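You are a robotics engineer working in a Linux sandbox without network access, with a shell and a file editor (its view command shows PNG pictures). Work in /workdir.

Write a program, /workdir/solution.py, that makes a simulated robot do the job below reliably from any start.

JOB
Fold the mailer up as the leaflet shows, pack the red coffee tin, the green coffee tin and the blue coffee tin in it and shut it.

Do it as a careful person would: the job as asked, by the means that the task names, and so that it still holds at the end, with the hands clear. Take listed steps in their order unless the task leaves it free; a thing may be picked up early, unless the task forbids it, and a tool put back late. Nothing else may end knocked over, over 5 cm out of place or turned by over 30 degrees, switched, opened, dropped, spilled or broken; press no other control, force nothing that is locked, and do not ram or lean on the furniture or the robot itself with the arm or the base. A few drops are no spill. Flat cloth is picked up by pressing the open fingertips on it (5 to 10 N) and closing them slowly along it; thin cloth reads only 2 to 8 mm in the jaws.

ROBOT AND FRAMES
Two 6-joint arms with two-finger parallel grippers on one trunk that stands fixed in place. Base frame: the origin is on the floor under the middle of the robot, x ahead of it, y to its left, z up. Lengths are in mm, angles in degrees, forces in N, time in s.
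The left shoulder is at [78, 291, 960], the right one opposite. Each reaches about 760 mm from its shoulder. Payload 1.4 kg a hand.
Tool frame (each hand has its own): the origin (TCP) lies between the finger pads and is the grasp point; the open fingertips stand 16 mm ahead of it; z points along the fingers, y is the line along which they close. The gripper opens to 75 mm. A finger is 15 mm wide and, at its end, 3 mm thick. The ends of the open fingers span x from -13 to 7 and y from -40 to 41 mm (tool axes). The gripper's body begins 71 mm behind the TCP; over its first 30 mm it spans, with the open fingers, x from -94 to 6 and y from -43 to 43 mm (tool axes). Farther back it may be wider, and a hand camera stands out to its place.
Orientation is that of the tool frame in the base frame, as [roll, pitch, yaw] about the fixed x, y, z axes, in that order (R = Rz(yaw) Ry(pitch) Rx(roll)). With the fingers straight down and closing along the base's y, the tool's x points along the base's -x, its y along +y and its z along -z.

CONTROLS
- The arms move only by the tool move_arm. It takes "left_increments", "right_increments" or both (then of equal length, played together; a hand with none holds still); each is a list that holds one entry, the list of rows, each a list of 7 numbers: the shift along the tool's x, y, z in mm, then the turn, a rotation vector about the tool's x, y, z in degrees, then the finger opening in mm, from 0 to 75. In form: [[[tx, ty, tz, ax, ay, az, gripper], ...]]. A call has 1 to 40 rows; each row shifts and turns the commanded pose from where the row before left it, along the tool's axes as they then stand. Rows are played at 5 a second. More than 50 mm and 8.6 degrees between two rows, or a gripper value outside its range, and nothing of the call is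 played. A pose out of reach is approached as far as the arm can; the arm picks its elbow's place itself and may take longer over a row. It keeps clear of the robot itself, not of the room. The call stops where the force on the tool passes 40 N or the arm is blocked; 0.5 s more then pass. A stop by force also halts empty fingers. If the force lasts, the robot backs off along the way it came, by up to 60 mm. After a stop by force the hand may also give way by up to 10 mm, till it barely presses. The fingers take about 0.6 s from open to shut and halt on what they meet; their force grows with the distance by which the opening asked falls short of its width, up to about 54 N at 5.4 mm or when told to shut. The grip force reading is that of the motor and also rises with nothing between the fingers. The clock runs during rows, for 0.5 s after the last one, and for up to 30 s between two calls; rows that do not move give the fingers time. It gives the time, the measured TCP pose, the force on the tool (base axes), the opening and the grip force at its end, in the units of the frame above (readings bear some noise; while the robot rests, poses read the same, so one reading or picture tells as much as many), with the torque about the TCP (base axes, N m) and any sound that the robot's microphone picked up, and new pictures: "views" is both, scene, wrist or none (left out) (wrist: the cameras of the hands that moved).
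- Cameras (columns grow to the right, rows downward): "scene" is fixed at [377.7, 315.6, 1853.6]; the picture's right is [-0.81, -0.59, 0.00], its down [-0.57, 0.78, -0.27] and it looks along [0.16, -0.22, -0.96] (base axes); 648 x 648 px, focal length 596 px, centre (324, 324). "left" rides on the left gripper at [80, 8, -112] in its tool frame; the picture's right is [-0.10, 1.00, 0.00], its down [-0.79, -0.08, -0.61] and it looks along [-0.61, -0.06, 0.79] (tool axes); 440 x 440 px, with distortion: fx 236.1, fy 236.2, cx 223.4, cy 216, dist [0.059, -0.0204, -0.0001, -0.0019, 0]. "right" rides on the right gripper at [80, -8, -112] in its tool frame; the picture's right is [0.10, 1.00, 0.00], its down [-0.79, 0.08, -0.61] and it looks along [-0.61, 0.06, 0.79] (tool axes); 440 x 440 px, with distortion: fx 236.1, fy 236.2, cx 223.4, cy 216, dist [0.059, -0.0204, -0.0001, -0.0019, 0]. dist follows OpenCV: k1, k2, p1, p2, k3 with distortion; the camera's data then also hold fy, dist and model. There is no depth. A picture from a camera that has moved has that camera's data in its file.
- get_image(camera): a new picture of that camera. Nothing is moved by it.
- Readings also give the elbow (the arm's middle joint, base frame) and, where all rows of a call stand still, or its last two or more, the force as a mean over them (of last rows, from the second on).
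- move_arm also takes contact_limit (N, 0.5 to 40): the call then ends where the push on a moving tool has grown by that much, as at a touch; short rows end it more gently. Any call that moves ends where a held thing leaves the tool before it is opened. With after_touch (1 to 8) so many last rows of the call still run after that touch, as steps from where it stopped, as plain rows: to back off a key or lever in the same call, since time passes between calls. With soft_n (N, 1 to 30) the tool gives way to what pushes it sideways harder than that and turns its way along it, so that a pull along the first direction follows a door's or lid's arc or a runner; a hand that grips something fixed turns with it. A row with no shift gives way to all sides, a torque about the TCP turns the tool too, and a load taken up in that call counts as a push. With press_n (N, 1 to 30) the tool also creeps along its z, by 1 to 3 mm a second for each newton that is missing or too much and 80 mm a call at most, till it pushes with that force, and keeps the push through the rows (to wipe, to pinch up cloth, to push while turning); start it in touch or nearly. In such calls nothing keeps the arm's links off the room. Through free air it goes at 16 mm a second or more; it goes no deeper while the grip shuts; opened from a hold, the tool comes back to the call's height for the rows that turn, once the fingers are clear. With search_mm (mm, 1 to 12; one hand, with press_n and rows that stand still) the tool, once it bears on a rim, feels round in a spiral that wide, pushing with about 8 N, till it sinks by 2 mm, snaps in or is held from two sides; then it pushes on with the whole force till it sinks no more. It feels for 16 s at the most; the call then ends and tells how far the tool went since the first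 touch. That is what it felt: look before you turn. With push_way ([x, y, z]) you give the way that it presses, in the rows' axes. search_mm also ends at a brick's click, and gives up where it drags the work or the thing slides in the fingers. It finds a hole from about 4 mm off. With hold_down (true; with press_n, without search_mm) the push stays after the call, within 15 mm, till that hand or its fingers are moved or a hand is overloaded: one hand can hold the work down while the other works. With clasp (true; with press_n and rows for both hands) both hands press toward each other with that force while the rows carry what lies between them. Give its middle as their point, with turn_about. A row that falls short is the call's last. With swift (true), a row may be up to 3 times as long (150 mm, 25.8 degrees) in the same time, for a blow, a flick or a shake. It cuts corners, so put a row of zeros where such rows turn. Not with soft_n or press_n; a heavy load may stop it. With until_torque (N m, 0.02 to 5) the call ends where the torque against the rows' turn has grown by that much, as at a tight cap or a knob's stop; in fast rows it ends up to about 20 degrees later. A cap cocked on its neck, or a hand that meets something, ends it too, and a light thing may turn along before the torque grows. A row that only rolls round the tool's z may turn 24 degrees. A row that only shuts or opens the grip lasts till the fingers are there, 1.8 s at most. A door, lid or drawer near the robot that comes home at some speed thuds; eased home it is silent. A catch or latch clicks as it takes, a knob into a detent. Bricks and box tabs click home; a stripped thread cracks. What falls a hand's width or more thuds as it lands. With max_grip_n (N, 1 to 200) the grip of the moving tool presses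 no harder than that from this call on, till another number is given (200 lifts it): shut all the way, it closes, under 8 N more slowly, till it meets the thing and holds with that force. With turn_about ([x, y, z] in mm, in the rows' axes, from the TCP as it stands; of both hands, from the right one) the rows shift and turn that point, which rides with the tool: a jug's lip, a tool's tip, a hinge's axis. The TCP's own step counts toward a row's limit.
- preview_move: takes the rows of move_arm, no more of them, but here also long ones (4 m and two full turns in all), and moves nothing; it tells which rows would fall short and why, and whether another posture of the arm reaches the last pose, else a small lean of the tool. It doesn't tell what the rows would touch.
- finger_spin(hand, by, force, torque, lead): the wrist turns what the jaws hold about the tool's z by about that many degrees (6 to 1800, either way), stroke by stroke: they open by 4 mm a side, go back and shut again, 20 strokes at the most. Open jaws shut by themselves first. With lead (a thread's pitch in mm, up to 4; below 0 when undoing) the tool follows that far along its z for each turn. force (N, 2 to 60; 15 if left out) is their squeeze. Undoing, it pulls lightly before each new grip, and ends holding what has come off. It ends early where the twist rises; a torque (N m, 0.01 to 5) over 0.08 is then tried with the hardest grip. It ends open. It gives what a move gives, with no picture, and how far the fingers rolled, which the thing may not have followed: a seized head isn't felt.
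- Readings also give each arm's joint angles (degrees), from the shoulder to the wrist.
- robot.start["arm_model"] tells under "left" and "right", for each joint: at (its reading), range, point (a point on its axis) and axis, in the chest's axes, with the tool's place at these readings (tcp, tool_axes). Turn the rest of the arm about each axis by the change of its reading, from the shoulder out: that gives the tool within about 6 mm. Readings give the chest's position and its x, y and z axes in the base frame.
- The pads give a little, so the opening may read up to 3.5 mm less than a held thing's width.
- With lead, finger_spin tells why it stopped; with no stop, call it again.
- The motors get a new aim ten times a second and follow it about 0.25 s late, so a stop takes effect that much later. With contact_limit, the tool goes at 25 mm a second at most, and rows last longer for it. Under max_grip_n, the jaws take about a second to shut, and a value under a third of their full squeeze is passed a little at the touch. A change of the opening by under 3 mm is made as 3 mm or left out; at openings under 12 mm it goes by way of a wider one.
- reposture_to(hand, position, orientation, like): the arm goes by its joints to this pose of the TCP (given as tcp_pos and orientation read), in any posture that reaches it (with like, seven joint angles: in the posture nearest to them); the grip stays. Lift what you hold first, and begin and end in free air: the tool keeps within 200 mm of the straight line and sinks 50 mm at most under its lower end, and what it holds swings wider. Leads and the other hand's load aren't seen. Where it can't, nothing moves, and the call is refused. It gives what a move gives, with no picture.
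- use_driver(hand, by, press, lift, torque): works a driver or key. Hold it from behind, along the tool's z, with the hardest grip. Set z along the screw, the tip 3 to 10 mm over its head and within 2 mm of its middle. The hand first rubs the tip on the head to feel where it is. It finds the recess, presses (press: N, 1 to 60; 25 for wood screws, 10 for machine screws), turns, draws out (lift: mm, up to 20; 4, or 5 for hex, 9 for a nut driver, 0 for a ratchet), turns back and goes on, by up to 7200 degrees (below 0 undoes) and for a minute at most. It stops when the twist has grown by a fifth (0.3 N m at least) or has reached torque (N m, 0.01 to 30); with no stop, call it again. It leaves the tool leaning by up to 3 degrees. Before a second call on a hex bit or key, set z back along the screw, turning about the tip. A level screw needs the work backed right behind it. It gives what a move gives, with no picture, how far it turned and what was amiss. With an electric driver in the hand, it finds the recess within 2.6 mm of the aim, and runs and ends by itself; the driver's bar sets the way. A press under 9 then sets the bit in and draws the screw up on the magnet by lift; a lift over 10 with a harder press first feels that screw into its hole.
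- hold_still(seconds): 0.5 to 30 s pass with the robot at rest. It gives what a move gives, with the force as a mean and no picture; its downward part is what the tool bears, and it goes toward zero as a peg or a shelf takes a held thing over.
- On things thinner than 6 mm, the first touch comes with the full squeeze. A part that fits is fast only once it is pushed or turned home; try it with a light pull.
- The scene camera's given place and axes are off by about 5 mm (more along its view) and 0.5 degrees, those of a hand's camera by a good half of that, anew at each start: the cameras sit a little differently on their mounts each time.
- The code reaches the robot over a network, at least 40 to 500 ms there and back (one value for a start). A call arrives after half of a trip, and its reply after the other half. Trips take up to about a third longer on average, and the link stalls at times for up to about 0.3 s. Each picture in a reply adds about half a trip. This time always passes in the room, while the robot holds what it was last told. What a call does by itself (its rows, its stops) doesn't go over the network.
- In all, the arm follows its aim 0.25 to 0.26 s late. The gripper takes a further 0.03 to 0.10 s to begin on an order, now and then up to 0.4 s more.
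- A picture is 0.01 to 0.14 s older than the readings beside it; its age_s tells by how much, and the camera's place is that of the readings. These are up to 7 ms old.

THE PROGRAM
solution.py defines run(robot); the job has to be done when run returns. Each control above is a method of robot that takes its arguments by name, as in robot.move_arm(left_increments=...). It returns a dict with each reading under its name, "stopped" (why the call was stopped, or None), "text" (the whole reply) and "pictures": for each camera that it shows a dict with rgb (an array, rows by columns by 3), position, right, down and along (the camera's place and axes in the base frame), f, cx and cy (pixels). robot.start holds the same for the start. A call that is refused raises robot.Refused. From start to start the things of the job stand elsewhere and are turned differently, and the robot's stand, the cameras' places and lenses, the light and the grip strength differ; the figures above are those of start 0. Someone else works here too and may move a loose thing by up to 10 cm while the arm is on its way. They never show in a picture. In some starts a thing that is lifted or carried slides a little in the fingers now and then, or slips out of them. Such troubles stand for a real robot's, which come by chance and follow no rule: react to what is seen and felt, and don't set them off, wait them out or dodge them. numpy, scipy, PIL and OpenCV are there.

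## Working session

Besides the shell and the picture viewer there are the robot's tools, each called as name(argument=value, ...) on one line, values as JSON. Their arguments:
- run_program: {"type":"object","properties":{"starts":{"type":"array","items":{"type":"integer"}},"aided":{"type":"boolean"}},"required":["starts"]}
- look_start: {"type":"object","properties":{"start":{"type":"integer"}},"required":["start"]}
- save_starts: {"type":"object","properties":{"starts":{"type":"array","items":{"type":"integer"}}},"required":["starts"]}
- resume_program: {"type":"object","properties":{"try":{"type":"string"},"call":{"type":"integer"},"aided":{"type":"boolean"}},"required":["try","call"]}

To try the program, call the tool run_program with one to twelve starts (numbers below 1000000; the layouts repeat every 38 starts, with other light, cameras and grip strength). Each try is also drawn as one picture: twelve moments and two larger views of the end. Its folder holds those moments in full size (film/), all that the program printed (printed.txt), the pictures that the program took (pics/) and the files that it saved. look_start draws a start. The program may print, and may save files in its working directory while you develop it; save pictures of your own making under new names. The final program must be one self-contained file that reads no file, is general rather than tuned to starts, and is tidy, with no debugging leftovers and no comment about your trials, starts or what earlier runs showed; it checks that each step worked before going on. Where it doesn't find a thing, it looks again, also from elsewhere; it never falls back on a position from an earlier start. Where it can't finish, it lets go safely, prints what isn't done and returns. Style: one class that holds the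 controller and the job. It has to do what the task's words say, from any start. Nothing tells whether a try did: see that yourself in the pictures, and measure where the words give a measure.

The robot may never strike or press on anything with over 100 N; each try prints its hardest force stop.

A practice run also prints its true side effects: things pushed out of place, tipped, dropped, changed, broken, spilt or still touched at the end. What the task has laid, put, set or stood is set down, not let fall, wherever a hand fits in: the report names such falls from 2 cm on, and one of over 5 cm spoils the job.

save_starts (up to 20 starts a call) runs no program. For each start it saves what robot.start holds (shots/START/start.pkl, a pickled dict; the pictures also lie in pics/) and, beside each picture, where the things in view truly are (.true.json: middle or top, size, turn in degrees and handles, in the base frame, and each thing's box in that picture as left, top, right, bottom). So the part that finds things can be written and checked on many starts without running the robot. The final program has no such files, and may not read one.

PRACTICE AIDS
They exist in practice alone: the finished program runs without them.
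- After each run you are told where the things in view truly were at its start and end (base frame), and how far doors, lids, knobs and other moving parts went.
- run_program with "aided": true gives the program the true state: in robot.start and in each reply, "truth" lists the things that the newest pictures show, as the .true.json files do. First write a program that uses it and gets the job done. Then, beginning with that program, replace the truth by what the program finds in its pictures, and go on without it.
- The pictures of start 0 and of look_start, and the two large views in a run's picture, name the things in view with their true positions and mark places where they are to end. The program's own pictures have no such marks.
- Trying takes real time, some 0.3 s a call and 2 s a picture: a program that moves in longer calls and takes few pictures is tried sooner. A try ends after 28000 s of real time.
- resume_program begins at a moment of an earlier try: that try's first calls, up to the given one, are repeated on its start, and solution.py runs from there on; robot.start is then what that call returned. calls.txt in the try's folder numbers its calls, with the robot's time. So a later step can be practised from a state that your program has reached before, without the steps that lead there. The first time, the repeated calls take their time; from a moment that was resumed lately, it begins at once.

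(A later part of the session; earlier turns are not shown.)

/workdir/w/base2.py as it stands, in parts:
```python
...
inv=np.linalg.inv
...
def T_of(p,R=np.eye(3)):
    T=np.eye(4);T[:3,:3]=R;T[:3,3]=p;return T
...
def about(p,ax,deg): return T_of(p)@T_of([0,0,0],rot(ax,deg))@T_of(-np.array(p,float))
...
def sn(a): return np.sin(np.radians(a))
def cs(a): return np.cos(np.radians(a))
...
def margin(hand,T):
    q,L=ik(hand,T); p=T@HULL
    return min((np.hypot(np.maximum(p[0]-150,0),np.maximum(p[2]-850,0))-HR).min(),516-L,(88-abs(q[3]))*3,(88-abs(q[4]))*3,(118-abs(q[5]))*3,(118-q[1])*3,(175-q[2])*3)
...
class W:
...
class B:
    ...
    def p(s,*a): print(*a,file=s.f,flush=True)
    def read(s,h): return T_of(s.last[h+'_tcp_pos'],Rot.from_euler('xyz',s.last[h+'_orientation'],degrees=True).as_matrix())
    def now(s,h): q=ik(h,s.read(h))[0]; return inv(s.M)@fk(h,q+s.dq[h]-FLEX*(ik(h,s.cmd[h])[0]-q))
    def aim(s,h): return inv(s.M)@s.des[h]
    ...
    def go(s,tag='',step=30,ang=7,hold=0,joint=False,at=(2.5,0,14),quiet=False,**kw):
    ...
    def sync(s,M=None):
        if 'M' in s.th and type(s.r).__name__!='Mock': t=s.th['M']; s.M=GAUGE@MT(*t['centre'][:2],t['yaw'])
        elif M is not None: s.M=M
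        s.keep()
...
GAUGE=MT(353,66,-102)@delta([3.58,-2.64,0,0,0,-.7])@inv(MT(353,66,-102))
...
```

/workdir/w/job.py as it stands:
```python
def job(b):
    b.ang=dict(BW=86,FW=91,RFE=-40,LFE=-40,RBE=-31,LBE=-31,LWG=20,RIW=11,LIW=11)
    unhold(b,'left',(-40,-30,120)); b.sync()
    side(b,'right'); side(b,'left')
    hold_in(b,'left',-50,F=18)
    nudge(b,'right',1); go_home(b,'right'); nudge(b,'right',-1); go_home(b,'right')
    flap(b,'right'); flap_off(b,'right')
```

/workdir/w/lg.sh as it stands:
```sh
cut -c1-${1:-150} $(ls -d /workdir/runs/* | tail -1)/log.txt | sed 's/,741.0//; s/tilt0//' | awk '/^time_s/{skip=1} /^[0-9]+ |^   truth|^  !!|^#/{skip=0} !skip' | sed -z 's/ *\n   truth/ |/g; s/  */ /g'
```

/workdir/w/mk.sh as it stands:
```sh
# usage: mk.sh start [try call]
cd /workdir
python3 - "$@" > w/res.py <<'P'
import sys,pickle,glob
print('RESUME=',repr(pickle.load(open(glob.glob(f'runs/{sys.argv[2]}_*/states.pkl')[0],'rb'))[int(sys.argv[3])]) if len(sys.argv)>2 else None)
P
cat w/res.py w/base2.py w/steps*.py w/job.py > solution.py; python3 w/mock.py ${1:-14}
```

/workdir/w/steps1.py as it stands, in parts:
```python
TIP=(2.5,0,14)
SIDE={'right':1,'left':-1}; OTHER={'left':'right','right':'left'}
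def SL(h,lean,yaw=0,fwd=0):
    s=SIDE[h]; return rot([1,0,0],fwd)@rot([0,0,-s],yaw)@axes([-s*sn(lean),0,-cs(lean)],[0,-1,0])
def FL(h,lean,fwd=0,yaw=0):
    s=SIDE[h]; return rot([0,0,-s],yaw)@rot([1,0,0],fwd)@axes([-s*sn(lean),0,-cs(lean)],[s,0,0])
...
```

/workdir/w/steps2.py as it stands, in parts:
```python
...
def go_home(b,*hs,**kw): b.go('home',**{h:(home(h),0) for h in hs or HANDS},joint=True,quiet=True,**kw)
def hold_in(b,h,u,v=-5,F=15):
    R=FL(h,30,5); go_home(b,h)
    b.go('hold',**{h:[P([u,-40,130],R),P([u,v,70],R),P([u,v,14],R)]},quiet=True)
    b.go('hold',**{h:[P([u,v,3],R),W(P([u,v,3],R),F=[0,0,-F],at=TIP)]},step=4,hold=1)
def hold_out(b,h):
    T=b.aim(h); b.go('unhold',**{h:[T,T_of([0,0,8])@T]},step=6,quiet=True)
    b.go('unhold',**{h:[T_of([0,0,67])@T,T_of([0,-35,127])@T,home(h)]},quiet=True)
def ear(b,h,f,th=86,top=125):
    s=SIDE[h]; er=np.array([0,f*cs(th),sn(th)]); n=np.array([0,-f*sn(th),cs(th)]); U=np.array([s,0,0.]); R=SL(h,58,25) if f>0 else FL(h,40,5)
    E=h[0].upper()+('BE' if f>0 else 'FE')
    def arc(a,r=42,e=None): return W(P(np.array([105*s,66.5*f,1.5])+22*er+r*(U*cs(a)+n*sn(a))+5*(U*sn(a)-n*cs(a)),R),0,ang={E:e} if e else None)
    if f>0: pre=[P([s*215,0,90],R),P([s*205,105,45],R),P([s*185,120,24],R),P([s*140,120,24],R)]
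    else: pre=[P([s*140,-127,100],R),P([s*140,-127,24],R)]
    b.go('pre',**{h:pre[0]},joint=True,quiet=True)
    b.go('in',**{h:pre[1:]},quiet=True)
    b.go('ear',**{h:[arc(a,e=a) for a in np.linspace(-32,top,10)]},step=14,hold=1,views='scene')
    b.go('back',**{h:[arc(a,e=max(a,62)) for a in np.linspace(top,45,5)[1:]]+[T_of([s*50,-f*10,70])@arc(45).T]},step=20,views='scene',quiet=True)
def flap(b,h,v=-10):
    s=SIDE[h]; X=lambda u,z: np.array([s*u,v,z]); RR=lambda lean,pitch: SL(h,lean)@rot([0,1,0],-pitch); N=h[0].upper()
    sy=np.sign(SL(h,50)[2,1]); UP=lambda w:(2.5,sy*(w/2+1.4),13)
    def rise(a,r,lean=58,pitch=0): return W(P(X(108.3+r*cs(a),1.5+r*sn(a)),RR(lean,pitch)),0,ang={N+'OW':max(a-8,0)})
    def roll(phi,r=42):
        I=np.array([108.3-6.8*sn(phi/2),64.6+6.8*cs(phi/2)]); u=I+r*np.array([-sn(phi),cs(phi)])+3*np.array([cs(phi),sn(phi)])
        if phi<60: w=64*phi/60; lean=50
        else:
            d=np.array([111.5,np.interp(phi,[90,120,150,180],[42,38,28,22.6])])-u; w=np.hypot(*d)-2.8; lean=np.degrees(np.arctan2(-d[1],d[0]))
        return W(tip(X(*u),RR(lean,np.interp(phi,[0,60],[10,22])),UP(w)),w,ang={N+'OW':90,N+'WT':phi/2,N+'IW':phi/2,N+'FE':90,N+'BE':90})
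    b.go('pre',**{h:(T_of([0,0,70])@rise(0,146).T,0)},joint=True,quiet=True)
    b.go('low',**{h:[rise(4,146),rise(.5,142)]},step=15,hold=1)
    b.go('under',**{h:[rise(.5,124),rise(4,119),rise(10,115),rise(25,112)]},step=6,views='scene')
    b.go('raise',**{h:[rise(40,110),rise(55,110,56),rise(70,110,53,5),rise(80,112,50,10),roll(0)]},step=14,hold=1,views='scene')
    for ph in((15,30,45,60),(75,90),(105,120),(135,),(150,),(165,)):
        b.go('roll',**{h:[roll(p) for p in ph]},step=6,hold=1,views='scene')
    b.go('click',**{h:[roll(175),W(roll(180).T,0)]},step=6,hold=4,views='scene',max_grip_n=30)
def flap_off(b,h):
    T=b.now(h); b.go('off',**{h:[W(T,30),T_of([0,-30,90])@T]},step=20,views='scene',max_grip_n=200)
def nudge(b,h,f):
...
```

```bash
cd /workdir; sh w/lg.sh 170 | sed 's/ r \[[^]]*\] F/ F/'
```

```text
107 hold l [-42 -7.0 3.6] e [-1.6 -2.0 0.6] F [-1.5 -0.9 16.0] w 0.0 | @1,-0,-0 LFE=-40
110 ear r [88 29 25] e [2.7 -2.1 -1.4] F [2.2 -2.3 1.2] w 0.0 | @1,-0,-0 BW=82 RBE=122 | @1,-0,-0 RBE=62
115 ear r [92 -34 22] e [7.0 -2.7 -4.0] F [3.1 -2.1 1.7] w 0.0 | @-2,1,-0 FW=92 RFE=132 | @-2,1,-0 FW=89 RFE=67
123 hold r [42 -4.7 3.6] e [1.9 0.3 0.6] F [0.8 -0.6 18.3] w 0.0 | @0,0,-0
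126 ear l [-86 29 27] e [-1.4 -1.9 1.2] F [0.2 -1.7 0.3] w 0.0 | @0,0,-0 LBE=122 | @0,0,-0 LBE=62
131 ear l [-89 -31 26] e [-3.6 -0.2 -0.4] F [-1.1 -1.0 -1.1] w 0.0 | @0,0,-0 FW=92 LFE=134 | @0,0,-0 FW=89 LFE=68
138 hold l [-52 -7.3 2.6] e [-2.5 -2.3 -0.4] F [-0.2 0.1 21] w 0.0 | @0,0,-0
140 nudge r [205 1.3 110] e [0.4 1.3 -0.3] F [-0.2 -1.3 0.6] w 0.0 | @0,0,-0 BW=88 RWG=1
143 nudge r [53 -96 99] e [2.8 -0.9 -1.0] F [-0.6 0.5 -1.3] w 0.0 | @0,0,-0 FW=92 L=-2 LWG=18
146 low r [254 -11.2 3.6] e [3.2 -1.2 0.8] F [-0.2 -1.3 1.1] w 0.0 | @0,0,-0
147 under r [213 -10.9 45] e [2.9 -0.9 -4.0] F [0.2 2.0 -1.7] w 0.0 | @0,0,-0 BW=86 FW=87 RIW=22 ROW=13 RWT=8
148 raise r [113 -10.2 111] e [1.5 -0.4 -0.5] F [1.5 -1.1 1.4] w 0.0 | @0,0,-0 BW=71 FW=76 RBE=84 RFE=86 RIW=23 ROW=76
149 roll r [90 -8.3 73] e [0.0 1.4 6.0] F [2.9 -0.3 4.6] w 64.2 | @0,0,-0 RBE=96 RFE=98 RIW=35 ROW=92 RWT=17
150 roll r [85 -7.2 61] e [-0.7 2.4 4.6] F [2.3 -0.5 3.2] w 55.5 | @0,0,-0 RBE=102 RFE=106 RIW=49 ROW=94 RWT=32
151 roll r [86 -6.3 55] e [-1.3 3.4 12.3] F [7.3 -2.7 18.2] w 45.5 | @0,0,-0 RBE=94 RFE=96 RIW=87 ROW=92
152 roll r [88 -6.8 53] e [-2.8 2.9 17.7] F [8.7 -6.7 27] w 41.8 | @0,0,-0 RBE=92 RFE=93 RIW=98 ROW=91
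153 roll r [91 -8.1 47] e [-4.1 1.5 18.4] F [9.6 -6.5 29] w 38.5 | @0,0,-0 BW=73 RBE=91 RFE=91 RIW=105
154 roll r [91 -8.2 45] e [-8.4 1.5 21] F [9.7 -5.8 32] w 36.5 | @0,0,-0 BW=74 RIW=108
155 click r [96 -7.3 43] e [-8.7 2.3 22] F [4.3 -5.8 33] w 36.2 | @0,0,-0 BW=75 RBE=90 RFE=90 ROW=90
156 off r [97 -38 133] e [0.7 -0.7 -0.6] F [2.6 -2.0 -1.4] w 31.5 | @-0,-2,-1 RBE=74 RFE=76 RIW=61 ROW=48
# calls 156
```

```bash
cd /workdir; python3 - <<'E'
s=open('w/steps2.py').read()
s=s.replace("def ear(b,h,f,th=86,top=125):","def ear(b,h,f,th=88,top=160):")
s=s.replace("+5*(U*sn(a)-n*cs(a)),R),0,ang={E:e} if e else None)","+4*(U*sn(a)-n*cs(a)),RR(a)),0,ang={E:e} if e else None)")
s=s.replace("    E=h[0].upper()+","    RR=lambda a: SL(h,np.interp(a,[40,160],[58,50]),np.interp(a,[40,160],[25,52])) if f>0 else FL(h,40,np.interp(a,[60,160],[5,-12]))\n    E=h[0].upper()+")
s=s.replace("np.linspace(-32,top,10)","np.linspace(-32,top,12)").replace("max(a,62)) for a in np.linspace(top,45,5)[1:]]+[T_of([s*50,-f*10,70])@arc(45).T]","max(a,88)) for a in np.linspace(top,65,5)[1:]]+[T_of([s*50,-f*10,70])@arc(65).T]")
open('w/steps2.py','w').write(s)
E
sh w/mk.sh 14 033 101 | grep -E 'margin|ear|back'
```

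```text
near in/r RBE:5@2
near ear/r RBE:-1@1
near ear/r RFE:-1@11
near back/r RFE:-1@0
near in/l LBE:5@2
near ear/l LBE:-1@1 LWG:2@11
near ear/l LFE:-1@11
near back/l LFE:-1@0
near nudge/r RWG:-1@4 BW:1@4 RBE:1@4
near nudge/r FW:3@1
near under/r RIW:2@3
near raise/r RIW:-1@3
near roll/r ROW:3@1 RFE:6@1 RWT:6@1
near roll/r RFE:4@0 ROW:1@0 RWT:4@0
near roll/r RFE:3@0 RBE:5@0 ROW:0@0 RWT:2@0 RIW:4@0
near roll/r RFE:4@0 RBE:4@0 ROW:0@0 RWT:1@0 RIW:3@0
near click/r RFE:-1@1 RBE:-1@1 ROW:0@0 RWT:-1@1 RIW:-1@1
margin off right 1 -50.8 [-27 -14.0 119 105 -6.9 77]
near off/r RFE:-1@0 ROW:-1@0 RWT:-1@0 RIW:-1@0
```

resume_program(try="runs/033_start14", call=101, aided=true)

```text
start 14: the program ran to its end; ended at 419 s after 55 calls; force stops 0; side effects: mailer is still touched; picture: runs/037_start14/film.png
truly, at the start (base frame, mm): mailer middle [353.0, 66.0, 741.0], turned -102.0 degrees; coffee tin middle [488.0, -280.0, 768.0], turned 64.0 degrees; mailer inside top [357.0, 65.0, 743.0], turned -102.0 degrees; coffee tin middle [579.0, -307.0, 768.0], turned 73.0 degrees; coffee tin middle [670.0, -334.0, 768.0], turned 82.0 degrees; mailer front wall middle [258.0, 86.0, 741.0], turned to 0.0 degrees (shut 90.0, open 0.0); mailer right front ear middle [231.0, -46.0, 741.0], turned to -0.0 degrees (shut 90.0, open 0.0); mailer right outer wall middle [324.0, -71.0, 741.0], turned to 0.0 degrees (shut 90.0, open 0.0); mailer right wall top middle [317.0, -106.0, 741.0], turned to 0.0 degrees (shut 90.0, open 0.0); mailer right inner wall middle [310.0, -139.0, 741.0], turned to 0.0 degrees (shut 90.0, open 0.0); mailer back wall middle [449.0, 45.0, 741.0], turned to -0.0 degrees (shut 90.0, open 0.0); mailer right back ear middle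 [420.0, -86.0, 741.0], turned to 0.0 degrees (shut 90.0, open 0.0); mailer left front ear middle [286.0, 217.0, 741.0], turned to -0.0 degrees (shut 90.0, open 0.0); mailer left outer wall middle [382.0, 202.0, 741.0], turned to 0.0 degrees (shut 90.0, open 0.0); mailer left wall top middle [389.0, 237.0, 741.0], turned to 0.0 degrees (shut 90.0, open 0.0); mailer left back ear middle [476.0, 177.0, 741.0], turned to 0.0 degrees (shut 90.0, open 0.0)
truly, at the end (base frame, mm): mailer middle [407.0, 139.0, 741.0], turned -87.0 degrees; coffee tin middle [488.0, -280.0, 768.0], turned 64.0 degrees; mailer inside top [411.0, 139.0, 743.0], turned -87.0 degrees; coffee tin middle [579.0, -307.0, 768.0], turned 73.0 degrees; coffee tin middle [670.0, -334.0, 768.0], turned 82.0 degrees; mailer left front ear middle [362.0, 248.0, 773.0], turned to 78.3 degrees (shut 90.0, open 0.0); mailer right inner wall middle [413.0, 17.0, 817.0], turned to 34.3 degrees (shut 90.0, open 0.0); mailer left back ear middle [440.0, 251.0, 774.0], turned to 80.1 degrees (shut 90.0, open 0.0); mailer front wall middle [338.0, 136.0, 773.0], turned to 86.7 degrees (shut 90.0, open 0.0); mailer left outer wall middle [399.0, 279.0, 742.0], turned to 0.0 degrees (shut 90.0, open 0.0); mailer back wall middle [475.0, 143.0, 773.0], turned to 86.0 degrees (shut 90.0, open 0.0); mailer right front ear middle [374.0, 30.0, 773.0], turned to 84.6 degrees (shut 90.0, open 0.0); mailer right wall top middle [414.0, -8.0, 794.0], turned to 54.2 degrees (shut 90.0, open 0.0); mailer right outer wall middle [413.0, 11.0, 766.0], turned to 50.9 degrees (shut 90.0, open 0.0); mailer left wall top middle [397.0, 314.0, 742.0], turned to 0.3 degrees (shut 90.0, open 0.0); mailer right lid wing middle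 [490.0, 23.0, 871.0], turned to 1.3 degrees (shut 90.0, open 0.0)
truly, parts that move: mailer front wall turns from 90 (shut) to 0 (open) degrees: 0 at the start, 0 to 91.8 on the way, 86.7 at the end; mailer right front ear turns from 90 (shut) to 0 (open) degrees: -0 at the start, -39.6 to 159.9 on the way, 84.6 at the end; mailer right outer wall turns from 90 (shut) to 0 (open) degrees: 0 at the start, 0 to 90.4 on the way, 50.9 at the end; mailer right wall top turns from 90 (shut) to 0 (open) degrees: 0 at the start, 0 to 98.3 on the way, 54.2 at the end; mailer right inner wall turns from 90 (shut) to 0 (open) degrees: 0 at the start, 0 to 66.7 on the way, 34.3 at the end; mailer back wall turns from 90 (shut) to 0 (open) degrees: -0 at the start, -0 to 88.5 on the way, 86 at the end; mailer right back ear turns from 90 (shut) to 0 (open) degrees: 0 at the start, -32.4 to 154.8 on the way, 83.9 at the end; mailer left front ear turns from 90 (shut) to 0 (open) degrees: -0 at the start, -39.6 to 151.8 on the way, 78.3 at the end
```

```bash
cd /workdir; sh w/lg.sh 170 | sed 's/ r \[[^]]*\] F/ F/'
```

```text
107 hold l [-41 -7.4 3.4] e [-1.4 -2.4 0.4] F [-1.1 -1.5 16.8] w 0.0 | @1,-0,-0 LFE=-40
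110 ear r [68 44 23] e [1.1 -5.6 -1.0] F [1.9 -2.4 1.1] w 0.0 | @1,-0,-0 BW=81 RBE=155 | @1,-0,-0 RBE=80
115 ear r [69 -48 23] e [2.0 1.1 -0.8] F [1.8 -2.9 0.9] w 0.0 | @-5,4,2 FW=82 RFE=160 | @-5,4,2 RFE=83
123 hold r [41 -5.2 3.6] e [1.1 -0.2 0.6] F [0.4 -0.4 18.2] w 0.0 | @0,0,0
126 ear l [-66 47 23] e [1.0 -2.2 -0.7] F [0.0 -2.2 1.6] w 0.0 | @0,0,0 BW=77 LBE=155 | @0,0,0 LBE=80
131 ear l [-70 -45 24] e [-3.2 3.8 -0.0] F [-0.8 -1.4 -0.6] w 0.0 | @0,0,0 FW=84 LFE=152 | @0,0,0 LFE=78
138 hold l [-52 -9.5 2.3] e [-2.2 -4.5 -0.7] F [-0.7 -0.1 22] w 0.0 | @0,0,0
140 nudge r [205 1.2 109] e [-0.4 1.2 -0.7] F [0.1 2.7 -1.8] w 0.0 | @0,1,0 BW=88 RWG=1
143 nudge r [52 -97 98] e [2.1 -1.1 -1.1] F [-0.1 -0.8 -1.0] w 0.0 | @0,1,0 FW=92 L=-2
146 low r [254 -10.3 2.4] e [3.6 -0.3 -0.4] F [0.3 0.3 0.3] w 0.0 | @0,1,0
147 under r [213 -10.4 44] e [3.1 -0.4 -5.0] F [0.3 0.6 -1.6] w 0.0 | @0,1,0 FW=91 RIW=23 ROW=12 RWT=8
148 raise r [113 -9.9 110] e [1.7 -0.1 -1.5] F [1.4 -1.2 1.2] w 0.0 | @0,1,0 BW=84 FW=87 RBE=88 RFE=88 RIW=22 ROW=77
149 roll r [91 -8.8 72] e [1.3 0.9 4.2] F [3.9 -2.4 4.6] w 64.2 | @0,1,0 RBE=90 RFE=90 RIW=36 ROW=90 RWT=20
150 roll r [86 -7.4 59] e [0.4 2.2 2.8] F [2.4 -1.0 2.2] w 55.5 | @0,1,0 RIW=41 RWT=46
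151 roll r [88 -6.6 46] e [-0.1 3.0 2.8] F [2.2 -1.4 3.2] w 45.8 | @0,1,0 RIW=42 RWT=73
152 roll r [90 -6.7 39] e [-0.4 3.0 4.0] F [1.4 -2.2 3.3] w 39.0 | @0,1,0 RIW=40 RWT=89
153 roll r [95 -6.1 33] e [0.3 3.5 3.7] F [-1.6 1.4 3.6] w 29.2 | @0,1,0 BW=86 RIW=50 RWT=98
154 roll r [98 -6.5 29] e [-1.4 3.1 4.2] F [0.3 1.1 6.2] w 21.5 | @0,1,0 RIW=63 ROW=90
155 click r [99 -6.2 28] e [-5.7 3.4 6.6] F [0.1 0.2 9.4] w 20.5 | @0,1,0 RIW=67 RWT=95
156 off r [100 -38 115] e [0.3 -1.8 -3.0] F [-0.7 1.5 -1.2] w 30.5 | @0,1,0 RBE=84 RFE=85 RIW=34 ROW=51
# calls 156
```

```bash
cd /workdir; cat > w/job.py <<'E'
def job(b):
    h='right'
    def show(): b.p('#',b.last[h+'_grasp_force'],b.last[h+'_grip_width'],b.last.get('sound'),b.last['text'][:0])
    show()
    b.go('wait',right=W(grip=0),hold=8,max_grip_n=30,views='scene'); show()
    b.go('lift',right=W(T_of([0,0,8])@b.aim(h),0),hold=5,views='scene'); show()
    b.go('40',right=W(grip=0),hold=8,max_grip_n=42,views='scene'); show()
    b.go('54',right=W(grip=0),hold=8,max_grip_n=200,views='scene'); show()
    flap_off(b,h)
E
sh w/mk.sh 14 037 155 | tail -1
```

```text
mock time 16
```

resume_program(try="runs/037_start14", call=155, aided=true)

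```text
start 14: the program ran to its end; ended at 429 s after 5 calls; force stops 0; side effects: mailer is still touched; picture: runs/038_start14/film.png
truly, at the start (base frame, mm): mailer middle [353.0, 66.0, 741.0], turned -102.0 degrees; coffee tin middle [488.0, -280.0, 768.0], turned 64.0 degrees; mailer inside top [357.0, 65.0, 743.0], turned -102.0 degrees; coffee tin middle [579.0, -307.0, 768.0], turned 73.0 degrees; coffee tin middle [670.0, -334.0, 768.0], turned 82.0 degrees; mailer front wall middle [258.0, 86.0, 741.0], turned to 0.0 degrees (shut 90.0, open 0.0); mailer right front ear middle [231.0, -46.0, 741.0], turned to -0.0 degrees (shut 90.0, open 0.0); mailer right outer wall middle [324.0, -71.0, 741.0], turned to 0.0 degrees (shut 90.0, open 0.0); mailer right wall top middle [317.0, -106.0, 741.0], turned to 0.0 degrees (shut 90.0, open 0.0); mailer right inner wall middle [310.0, -139.0, 741.0], turned to 0.0 degrees (shut 90.0, open 0.0); mailer back wall middle [449.0, 45.0, 741.0], turned to -0.0 degrees (shut 90.0, open 0.0); mailer right back ear middle [420.0, -86.0, 741.0], turned to 0.0 degrees (shut 90.0, open 0.0); mailer left front ear middle [286.0, 217.0, 741.0], turned to -0.0 degrees (shut 90.0, open 0.0); mailer left outer wall middle [382.0, 202.0, 741.0], turned to 0.0 degrees (shut 90.0, open 0.0); mailer left wall top middle [389.0, 237.0, 741.0], turned to 0.0 degrees (shut 90.0, open 0.0); mailer left back ear middle [476.0, 177.0, 741.0], turned to 0.0 degrees (shut 90.0, open 0.0)
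truly, at the end (base frame, mm): mailer middle [407.0, 139.0, 741.0], turned -87.0 degrees; coffee tin middle [488.0, -280.0, 768.0], turned 64.0 degrees; mailer inside top [411.0, 139.0, 743.0], turned -87.0 degrees; coffee tin middle [579.0, -307.0, 768.0], turned 73.0 degrees; coffee tin middle [670.0, -334.0, 768.0], turned 82.0 degrees; mailer left front ear middle [362.0, 248.0, 773.0], turned to 78.3 degrees (shut 90.0, open 0.0); mailer left back ear middle [440.0, 251.0, 774.0], turned to 80.1 degrees (shut 90.0, open 0.0); mailer right inner wall middle [413.0, 20.0, 812.0], turned to 45.5 degrees (shut 90.0, open 0.0); mailer front wall middle [338.0, 136.0, 773.0], turned to 86.7 degrees (shut 90.0, open 0.0); mailer left outer wall middle [399.0, 279.0, 742.0], turned to 0.0 degrees (shut 90.0, open 0.0); mailer back wall middle [475.0, 143.0, 773.0], turned to 85.9 degrees (shut 90.0, open 0.0); mailer right front ear middle [374.0, 30.0, 773.0], turned to 84.6 degrees (shut 90.0, open 0.0); mailer right wall top middle [414.0, -8.0, 794.0], turned to 54.3 degrees (shut 90.0, open 0.0); mailer right outer wall middle [413.0, 11.0, 766.0], turned to 51.0 degrees (shut 90.0, open 0.0); mailer left wall top middle [397.0, 314.0, 742.0], turned to 0.3 degrees (shut 90.0, open 0.0); mailer right lid wing middle [489.0, 23.0, 871.0], turned to 1.3 degrees (shut 90.0, open 0.0)
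truly, parts that move: mailer front wall turns from 90 (shut) to 0 (open) degrees: 0 at the start, 0 to 91.8 on the way, 86.7 at the end; mailer right front ear turns from 90 (shut) to 0 (open) degrees: -0 at the start, -39.6 to 159.9 on the way, 84.6 at the end; mailer right outer wall turns from 90 (shut) to 0 (open) degrees: 0 at the start, 0 to 90.4 on the way, 51 at the end; mailer right wall top turns from 90 (shut) to 0 (open) degrees: 0 at the start, 0 to 98.3 on the way, 54.3 at the end; mailer right inner wall turns from 90 (shut) to 0 (open) degrees: 0 at the start, 0 to 82.4 on the way, 45.5 at the end; mailer back wall turns from 90 (shut) to 0 (open) degrees: -0 at the start, -0 to 88.5 on the way, 85.9 at the end; mailer right back ear turns from 90 (shut) to 0 (open) degrees: 0 at the start, -32.4 to 154.8 on the way, 84 at the end; mailer left front ear turns from 90 (shut) to 0 (open) degrees: -0 at the start, -39.6 to 151.8 on the way, 78.3 at the end
```

```bash
cd /workdir; sh w/lg.sh 170 | sed 's/ r \[[^]]*\] F/ F/'
```

```text
# 27.8 20.5 None 
156 wait r [99 -6.2 29] e [-5.9 3.4 6.8] F [0.6 0.2 9.5] w 20.2 | @0,1,0 RIW=68 RWT=94
# 26.9 20.2 None 
157 lift r [99 -5.8 29] e [-5.6 3.8 -0.3] F [-0.7 1.3 0.1] w 19.2 | @0,1,0 RIW=73 RWT=91
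# 26.7 19.2 None 
158 40 r [99 -5.9 29] e [-5.7 3.7 -0.2] F [-0.7 1.5 0.7] w 18.8 | @0,1,0 RIW=76 RWT=88
# 32.4 18.8 None 
159 54 r [99 -6.5 29] e [-5.8 3.1 -0.4] F [3.6 0.0 0.5] w 17.5 | @0,1,0 RIW=82 RWT=84
# 60.6 17.5 None 
160 off r [101 -38 119] e [2.1 -1.9 -0.3] F [0.3 0.4 -3.0] w 29.5 | @0,1,0 RBE=84 RFE=85 RIW=46 ROW=51
# calls 160
```

```bash
cd /workdir; cat > w/job.py <<'E'
def job(b):
    h='right'
    def show(): b.p('#',b.last[h+'_grasp_force'],b.last[h+'_grip_width'],b.last.get('sound'))
    T=T_of([0,0,8])@b.aim(h)
    b.go('lift',right=W(T,0),hold=3,views='scene',max_grip_n=30); show()
    for a in(6,12,18,0,-6):
        b.go('roll%d'%a,right=W(about([110,0,29],[0,1,0],a)@T,0),ang=2,hold=3,views='scene'); show()
    b.go('54',right=W(T,0),hold=8,max_grip_n=200,views='scene'); show()
    flap_off(b,h)
E
sh w/mk.sh 14 037 155 | tail -1
```

```text
mock time 21
```

resume_program(try="runs/037_start14", call=155, aided=true)

```text
start 14: the program ran to its end; ended at 434 s after 8 calls; force stops 0; side effects: mailer is still touched; picture: runs/039_start14/film.png
truly, at the start (base frame, mm): mailer middle [353.0, 66.0, 741.0], turned -102.0 degrees; coffee tin middle [488.0, -280.0, 768.0], turned 64.0 degrees; mailer inside top [357.0, 65.0, 743.0], turned -102.0 degrees; coffee tin middle [579.0, -307.0, 768.0], turned 73.0 degrees; coffee tin middle [670.0, -334.0, 768.0], turned 82.0 degrees; mailer front wall middle [258.0, 86.0, 741.0], turned to 0.0 degrees (shut 90.0, open 0.0); mailer right front ear middle [231.0, -46.0, 741.0], turned to -0.0 degrees (shut 90.0, open 0.0); mailer right outer wall middle [324.0, -71.0, 741.0], turned to 0.0 degrees (shut 90.0, open 0.0); mailer right wall top middle [317.0, -106.0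, 741.0], turned to 0.0 degrees (shut 90.0, open 0.0); mailer right inner wall middle [310.0, -139.0, 741.0], turned to 0.0 degrees (shut 90.0, open 0.0); mailer back wall middle [449.0, 45.0, 741.0], turned to -0.0 degrees (shut 90.0, open 0.0); mailer right back ear middle [420.0, -86.0, 741.0], turned to 0.0 degrees (shut 90.0, open 0.0); mailer left front ear middle [286.0, 217.0, 741.0], turned to -0.0 degrees (shut 90.0, open 0.0); mailer left outer wall middle [382.0, 202.0, 741.0], turned to 0.0 degrees (shut 90.0, open 0.0); mailer left wall top middle [389.0, 237.0, 741.0], turned to 0.0 degrees (shut 90.0, open 0.0); mailer left back ear middle [476.0, 177.0, 741.0], turned to 0.0 degrees (shut 90.0, open 0.0)
truly, at the end (base frame, mm): mailer middle [407.0, 138.0, 741.0], turned -87.0 degrees; coffee tin middle [488.0, -280.0, 768.0], turned 64.0 degrees; mailer inside top [411.0, 138.0, 743.0], turned -87.0 degrees; coffee tin middle [579.0, -307.0, 768.0], turned 73.0 degrees; coffee tin middle [670.0, -334.0, 768.0], turned 82.0 degrees; mailer left front ear middle [362.0, 247.0, 773.0], turned to 78.3 degrees (shut 90.0, open 0.0); mailer left back ear middle [440.0, 250.0, 774.0], turned to 80.1 degrees (shut 90.0, open 0.0); mailer right inner wall middle [412.0, 23.0, 804.0], turned to 64.0 degrees (shut 90.0, open 0.0); mailer front wall middle [338.0, 135.0, 773.0], turned to 86.7 degrees (shut 90.0, open 0.0); mailer left outer wall middle [400.0, 278.0, 742.0], turned to 0.0 degrees (shut 90.0, open 0.0); mailer back wall middle [475.0, 141.0, 773.0], turned to 85.9 degrees (shut 90.0, open 0.0); mailer right wall top middle [414.0, -9.0, 794.0], turned to 52.5 degrees (shut 90.0, open 0.0); mailer right front ear middle [373.0, 28.0, 773.0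], turned to 84.6 degrees (shut 90.0, open 0.0); mailer right outer wall middle [413.0, 10.0, 766.0], turned to 51.5 degrees (shut 90.0, open 0.0); mailer left wall top middle [398.0, 313.0, 742.0], turned to 0.3 degrees (shut 90.0, open 0.0); mailer right lid wing middle [489.0, 21.0, 871.0], turned to 1.3 degrees (shut 90.0, open 0.0)
truly, parts that move: mailer front wall turns from 90 (shut) to 0 (open) degrees: 0 at the start, 0 to 86.7 on the way, 86.7 at the end; mailer right front ear turns from 90 (shut) to 0 (open) degrees: -0 at the start, -0 to 90 on the way, 84.6 at the end; mailer right outer wall turns from 90 (shut) to 0 (open) degrees: 0 at the start, 0 to 90.4 on the way, 51.5 at the end; mailer right wall top turns from 90 (shut) to 0 (open) degrees: 0 at the start, 0 to 95 on the way, 52.5 at the end; mailer right inner wall turns from 90 (shut) to 0 (open) degrees: 0 at the start, 0 to 112.6 on the way, 64 at the end; mailer back wall turns from 90 (shut) to 0 (open) degrees: -0 at the start, -0 to 86 on the way, 85.9 at the end; mailer right back ear turns from 90 (shut) to 0 (open) degrees: 0 at the start, 0 to 90 on the way, 89.7 at the end; mailer left front ear turns from 90 (shut) to 0 (open) degrees: -0 at the start, -0 to 78.3 on the way, 78.3 at the end
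```

```bash
cd /workdir; sh w/lg.sh 170
```

```text
156 lift r [99 -6.1 30] e [-5.7 3.5 0.2] r [0.7 2.1 -0.3] F [-1.9 3.9 -1.8] w 19.2 | @0,1,0 RIW=72 RWT=91
# 25.7 19.2 None
157 roll6 r [102 -5.5 30] e [-2.7 4.1 0.0] r [1.3 0.8 -0.5] F [-0.1 0.9 -2.1] w 14.5 | @0,1,0 RIW=94 RWT=76
# 28.0 14.5 None
158 roll12 r [104 -4.7 31] e [-0.8 4.9 0.0] r [1.6 -0.7 0.7] F [-7.6 3.4 -1.8] w 14.0 | @0,1,0 RIW=104 RWT=70
# 31.4 14.0 None
159 roll18 r [105 -5.5 32] e [-0.9 4.1 1.2] r [1.8 -0.2 0.6] F [-8.5 3.1 -0.4] w 17.8 | @1,-0,0 RIW=110 RWT=57
# 33.7 17.8 None
160 roll0 r [106 -8.3 31] e [0.7 1.4 0.8] r [0.5 -0.2 -0.1] F [3.5 -1.5 2.3] w 8.8 | @1,-0,0 RIW=111 RWT=69
# 30.1 8.8 None
161 roll-6 r [106 -8.4 30] e [1.0 1.3 1.2] r [0.1 1.1 -1.3] F [7.0 -1.6 2.8] w 10.0 | @1,1,0 RIW=106 ROW=90 RWT=74
# 32.1 10.0 None
162 54 r [106 -7.7 31] e [1.0 1.9 1.4] r [0.5 0.3 -0.3] F [-3.1 3.7 3.0] w 8.2 | @1,1,0 RIW=113 RWT=67
# 59.9 8.2 None
163 off r [109 -39 118] e [2.8 -1.1 -2.6] r [-0.3 -0.2 0.2] F [-0.4 1.2 -2.0] w 30.2 | @1,1,0 RFE=85 RIW=64 ROW=52 RWT=52
# calls 163
```

```bash
cd /workdir; cat > w/job.py <<'E'
def job(b):
    h='right'
    def show(): b.p('#',b.last[h+'_grasp_force'],b.last[h+'_grip_width'],b.last.get('sound'))
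    T=b.aim(h)
    b.go('light',right=W(T,0),hold=3,views='scene',max_grip_n=14); show()
    for F in(10,18,25):
        b.go('down%d'%F,right=W(T,0,[0,0,-F],TIP),step=4,hold=3,views='scene'); show()
    b.go('open',right=W(T,30),hold=3,views='scene',max_grip_n=200); show()
    flap_off(b,h)
E
sh w/mk.sh 14 039 160 | tail -1
```

```text
mock time 16
```

resume_program(try="runs/039_start14", call=160, aided=true)

```text
start 14: the program ran to its end; ended at 440 s after 6 calls; force stops 0; side effects: mailer is still touched; picture: runs/040_start14/film.png
truly, at the start (base frame, mm): mailer middle [353.0, 66.0, 741.0], turned -102.0 degrees; coffee tin middle [488.0, -280.0, 768.0], turned 64.0 degrees; mailer inside top [357.0, 65.0, 743.0], turned -102.0 degrees; coffee tin middle [579.0, -307.0, 768.0], turned 73.0 degrees; coffee tin middle [670.0, -334.0, 768.0], turned 82.0 degrees; mailer front wall middle [258.0, 86.0, 741.0], turned to 0.0 degrees (shut 90.0, open 0.0); mailer right front ear middle [231.0, -46.0, 741.0], turned to -0.0 degrees (shut 90.0, open 0.0); mailer right outer wall middle [324.0, -71.0, 741.0], turned to 0.0 degrees (shut 90.0, open 0.0); mailer right wall top middle [317.0, -106.0, 741.0], turned to 0.0 degrees (shut 90.0, open 0.0); mailer right inner wall middle [310.0, -139.0, 741.0], turned to 0.0 degrees (shut 90.0, open 0.0); mailer back wall middle [449.0, 45.0, 741.0], turned to -0.0 degrees (shut 90.0, open 0.0); mailer right back ear middle [420.0, -86.0, 741.0], turned to 0.0 degrees (shut 90.0, open 0.0); mailer left front ear middle [286.0, 217.0, 741.0], turned to -0.0 degrees (shut 90.0, open 0.0); mailer left outer wall middle [382.0, 202.0, 741.0], turned to 0.0 degrees (shut 90.0, open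 0.0); mailer left wall top middle [389.0, 237.0, 741.0], turned to 0.0 degrees (shut 90.0, open 0.0); mailer left back ear middle [476.0, 177.0, 741.0], turned to 0.0 degrees (shut 90.0, open 0.0)
truly, at the end (base frame, mm): mailer middle [406.0, 138.0, 741.0], turned -87.0 degrees; coffee tin middle [488.0, -280.0, 768.0], turned 64.0 degrees; mailer inside top [410.0, 138.0, 743.0], turned -87.0 degrees; coffee tin middle [579.0, -307.0, 768.0], turned 73.0 degrees; coffee tin middle [670.0, -334.0, 768.0], turned 82.0 degrees; mailer left front ear middle [363.0, 247.0, 773.0], turned to 78.3 degrees (shut 90.0, open 0.0); mailer left back ear middle [439.0, 249.0, 773.0], turned to 80.1 degrees (shut 90.0, open 0.0); mailer right wall top middle [411.0, 33.0, 805.0], turned to 80.8 degrees (shut 90.0, open 0.0); mailer front wall middle [339.0, 135.0, 773.0], turned to 87.9 degrees (shut 90.0, open 0.0); mailer left outer wall middle [400.0, 278.0, 742.0], turned to 0.0 degrees (shut 90.0, open 0.0); mailer back wall middle [474.0, 141.0, 773.0], turned to 87.8 degrees (shut 90.0, open 0.0); mailer right front ear middle [374.0, 31.0, 773.0], turned to 89.6 degrees (shut 90.0, open 0.0); mailer right inner wall middle [411.0, 36.0, 775.0], turned to 98.5 degrees (shut 90.0, open 0.0); mailer right outer wall middle [411.0, 29.0, 773.0], turned to 89.6 degrees (shut 90.0, open 0.0); mailer right lid wing middle [484.0, 21.0, 871.0], turned to 1.3 degrees (shut 90.0, open 0.0); mailer left wall top middle [398.0, 312.0, 742.0], turned to 0.3 degrees (shut 90.0, open 0.0)
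truly, parts that move: mailer front wall turns from 90 (shut) to 0 (open) degrees: 0 at the start, 0 to 87.9 on the way, 87.9 at the end; mailer right front ear turns from 90 (shut) to 0 (open) degrees: -0 at the start, -0 to 89.7 on the way, 89.6 at the end; mailer right outer wall turns from 90 (shut) to 0 (open) degrees: 0 at the start, 0 to 90.1 on the way, 89.6 at the end; mailer right wall top turns from 90 (shut) to 0 (open) degrees: 0 at the start, 0 to 95 on the way, 80.8 at the end; mailer right inner wall turns from 90 (shut) to 0 (open) degrees: 0 at the start, 0 to 111.2 on the way, 98.5 at the end; mailer back wall turns from 90 (shut) to 0 (open) degrees: -0 at the start, -0 to 87.8 on the way, 87.8 at the end; mailer right back ear turns from 90 (shut) to 0 (open) degrees: 0 at the start, 0 to 89.7 on the way, 89.6 at the end; mailer left front ear turns from 90 (shut) to 0 (open) degrees: -0 at the start, -0 to 78.3 on the way, 78.3 at the end
```

```bash
cd /workdir; sh w/lg.sh 170
```

```text
161 light r [106 -7.8 31] e [1.1 1.8 1.1] r [0.5 -0.2 -0.2] F [0.5 -0.1 2.6] w 9.0 | @1,-0,0
# 13.0 9.0 None
162 down10 r [106 -6.8 29] e [1.2 2.8 -0.6] r [0.6 -0.0 -0.2] F [0.1 -0.3 12.5] w 9.0 | @1,-0,0 RIW=108 RWT=72
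# 14.3 9.0 None
 !! down18 heard: click, click
163 down18 r [106 -8.8 27] e [0.7 0.8 -2.2] r [0.6 0.1 -0.1] F [0.2 -0.6 18.8] w 9.2 | @1,-0,0 BW=88 FW=88 RIW=100 RWT=80
# 14.7 9.2 None
164 down25 r [107 -10.2 23] e [1.8 -0.6 -6.4] r [0.7 0.1 -0.2] F [-1.4 2.0 21] w 9.2 | @1,-0,0
# 15.6 9.2 None
165 open r [108 -10.8 26] e [2.7 -1.2 -3.6] r [-0.2 -0.1 0.2] F [0.1 0.4 -1.1] w 30.2 | @1,-0,0 RIW=98
# 0.0 30.2 None
166 off r [110 -42 114] e [1.9 -1.2 -2.0] r [0.0 -0.1 0.1] F [-0.0 -0.1 -1.0] w 30.2 | @1,-0,0
# calls 166
```

```bash
cd /workdir; python3 - <<'E'
s=open('w/steps2.py').read()
i=s.index("    b.go('pre',**{h:(T_of([0,0,70])@rise(0,146).T,0)}"); j=s.index("def flap_off")
s=s[:i]+"""    def lift(a,r,lean,n=0,t=0):
        w=rise(a,r,lean); w.F=np.array([-s*(n*cs(a+8)+t*sn(a+8)),0,-n*sn(a+8)+t*cs(a+8)]); return w
    b.go('pre',**{h:(T_of([0,0,70])@rise(0,142,28).T,0)},joint=True,quiet=True)
    b.go('low',**{h:[rise(4,142,28),rise(1,140,28)]},step=15,hold=1)
    b.go('touch',**{h:[lift(1,130,28),lift(1,129,28,3)]},step=5,hold=1,views='scene')
    b.go('under',**{h:[lift(8,127,30,3,1),lift(16,124,36,3,1.5),lift(28,119,44,2,1.5)]},step=7,views='scene')
    b.go('raise',**{h:[rise(42,112,52),rise(55,110,54),rise(70,110,53,5),rise(80,112,50,10),roll(0)]},step=14,hold=1,views='scene')
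    b.go('roll',**{h:[roll(p) for p in(15,30,45,60,75,90,105,120)]},step=6,views='scene')
    b.go('roll',**{h:[roll(p) for p in(135,150,160)]},step=6,hold=1,views='scene')
    T=T_of([0,0,8])@roll(180).T; Y=[0,s,0]; o=X(111,30)
    b.go('squeeze',**{h:W(T,0)},step=6,hold=5,views='scene',max_grip_n=28)
    b.go('rock',**{h:[about(o,Y,9)@T,about(o,Y,9)@T,about(o,Y,9)@T,T]},ang=2,hold=2,views='scene')
    b.go('light',**{h:W(T,0)},hold=2,max_grip_n=14,quiet=True)
    b.go('down',**{h:W(T,0,[0,0,-22],TIP)},step=4,hold=3,views='scene')
    b.go('ease',**{h:W(T_of([0,0,-4])@T,0)},step=4,quiet=True)
"""+s[j:]
s=s.replace("T=b.now(h); b.go('off',**{h:[W(T,30),T_of([0,-30,90])@T]},step=20,views='scene',max_grip_n=200)","T=b.aim(h); b.go('off',**{h:[W(T,34),T,T_of([0,0,50])@T,T_of([SIDE[h]*30,-45,100])@T]},step=20,views='scene',max_grip_n=200)")
open('w/steps2.py','w').write(s)
open('w/steps3.py','w').write('''def tin(b,p,spot,h='right'):
    """p: base position of the tin's middle"""
    s=SIDE[h]; Mi=inv(b.M); c=(Mi@np.r_[p,1])[:3]; best=[]
    for lean in range(0,55,5):
        def ok(q,yaws): return max((min(min(margin(h,b.M@T_of(np.r_[q[:2],z],FL(h,lean,0,y))) for z in(q[2],110)),15)-abs(y-yaws[len(yaws)//2])*.05,y) for y in yaws)
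        a=ok(c+[0,0,5],range(20,130,5)); d=ok(np.r_[spot,26],range(0,45,5))
        best.append((min(a[0],d[0])-lean*.1,lean,a[1],d[1]))
    m,lean,y1,y2=max(best); b.p('# tin',c,round(m),lean,y1,y2)
    A=lambda z: T_of(np.r_[c[:2],c[2]+z],FL(h,lean,0,y1)); Z=lambda z: T_of(np.r_[spot,21.5+z],FL(h,lean,0,y2))
    b.go('pre',**{h:(A(80),75)},joint=True,quiet=True)
    b.go('down',**{h:[A(30),A(7)]},step=15,hold=2,at=(0,0,0),views='both')
    b.go('grip',**{h:W(grip=0)},hold=6,max_grip_n=30,at=(0,0,0))
    b.go('lift',**{h:[A(40),A(85)]},step=15,hold=4,at=(0,0,0))
    b.go('carry',**{h:T_of([0,-30,0])@Z(95)},joint=True,quiet=True)
    b.go('lower',**{h:[Z(80),Z(20),Z(8)]},step=15,hold=1,at=(0,0,0),views='scene')
    b.go('set',**{h:[Z(3)]},step=3,hold=2,at=(0,0,0))
    b.go('open',**{h:[W(grip=68)]},hold=3,max_grip_n=200,quiet=True)
    b.go('up',**{h:[Z(70),T_of([0,-40,0])@Z(110)]},views='scene',quiet=True)
    b.p('#',[(Mi@GAUGE@np.r_[t['centre'],1])[:3] for t in b.last['truth'] if t['name']=='coffee tin'])
''')
open('w/job.py','w').write("""def job(b):
    b.ang=dict(BW=88,FW=88,RFE=90,LFE=80,RBE=90,LBE=80,LWG=18,ROW=90,RWT=90,RIW=90,LIW=11)
    hold_out(b,'left'); go_home(b); b.sync()
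    hold_in(b,'right',35,F=18)
    flap(b,'left'); flap_off(b,'left'); go_home(b,'left')
    hold_out(b,'right'); b.sync()
    for p,spot in(((488,-280,768),(56,12)),((579,-307,768),(0,-6)),((670,-334,768),(-56,12))):
        tin(b,(GAUGE@np.r_[p,1])[:3],spot)
    go_home(b,views='scene')
""")
E
sh w/mk.sh 14 040 166; cat /tmp/mock/log.txt | grep '# tin'
```

```text
near touch/l LIW:6@1
near raise/l LIW:-1@3
near roll/l LWG:-1@3 LOW:3@7 LFE:6@7 LWT:6@7
near roll/l LFE:3@1 LOW:0@1 LWT:2@2 LWG:1@0 LBE:5@2 LIW:4@2
near squeeze/l LFE:-1@0 LBE:1@0 LOW:-1@0 LWT:-1@0 LIW:-1@0 LWG:6@0
near rock/l LFE:-1@3 LBE:1@0 LOW:-1@3 LWT:-1@3 LIW:-1@3 LWG:3@2
near light/l LFE:-1@0 LBE:1@0 LOW:0@0 LWT:-1@0 LIW:-1@0 LWG:6@0
near down/l LFE:-1@0 LBE:1@0 LOW:0@0 LWT:-1@0 LIW:-1@0 LWG:6@0
near ease/l LFE:-1@0 LBE:0@0 LOW:0@0 LWT:-1@0 LIW:-1@0 LWG:6@0
near off/l LIW:2@1 LWG:2@0
near carry/r RWG:-1@0 L:3@0 TF:-1@0
near lower/r L:-1@2 TF:-1@0
near set/r L:-1@0
near open/r BW:4@0 L:-1@0
near up/r L:-1@0 TF:0@0
near pre/r TF:-1@0 L:-1@0 RWG:-1@0
near carry/r TF:-1@0 RWG:-1@0 L:-1@0
near pre/r L:-1@0 TF:-1@0 RWG:-1@0
near carry/r L:-1@0 TF:-1@0 RWG:-1@0
near lower/r TF:6@1 L:4@2
near set/r L:3@0
near open/r L:-1@0 LIW:2@0
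near up/r L:-1@0 TF:2@0
mock time 138
# tin [423 60 28] 13 20 75 20
# tin [454 149 28] 12 25 75 20
# tin [486 239 28] 11 35 80 25
```

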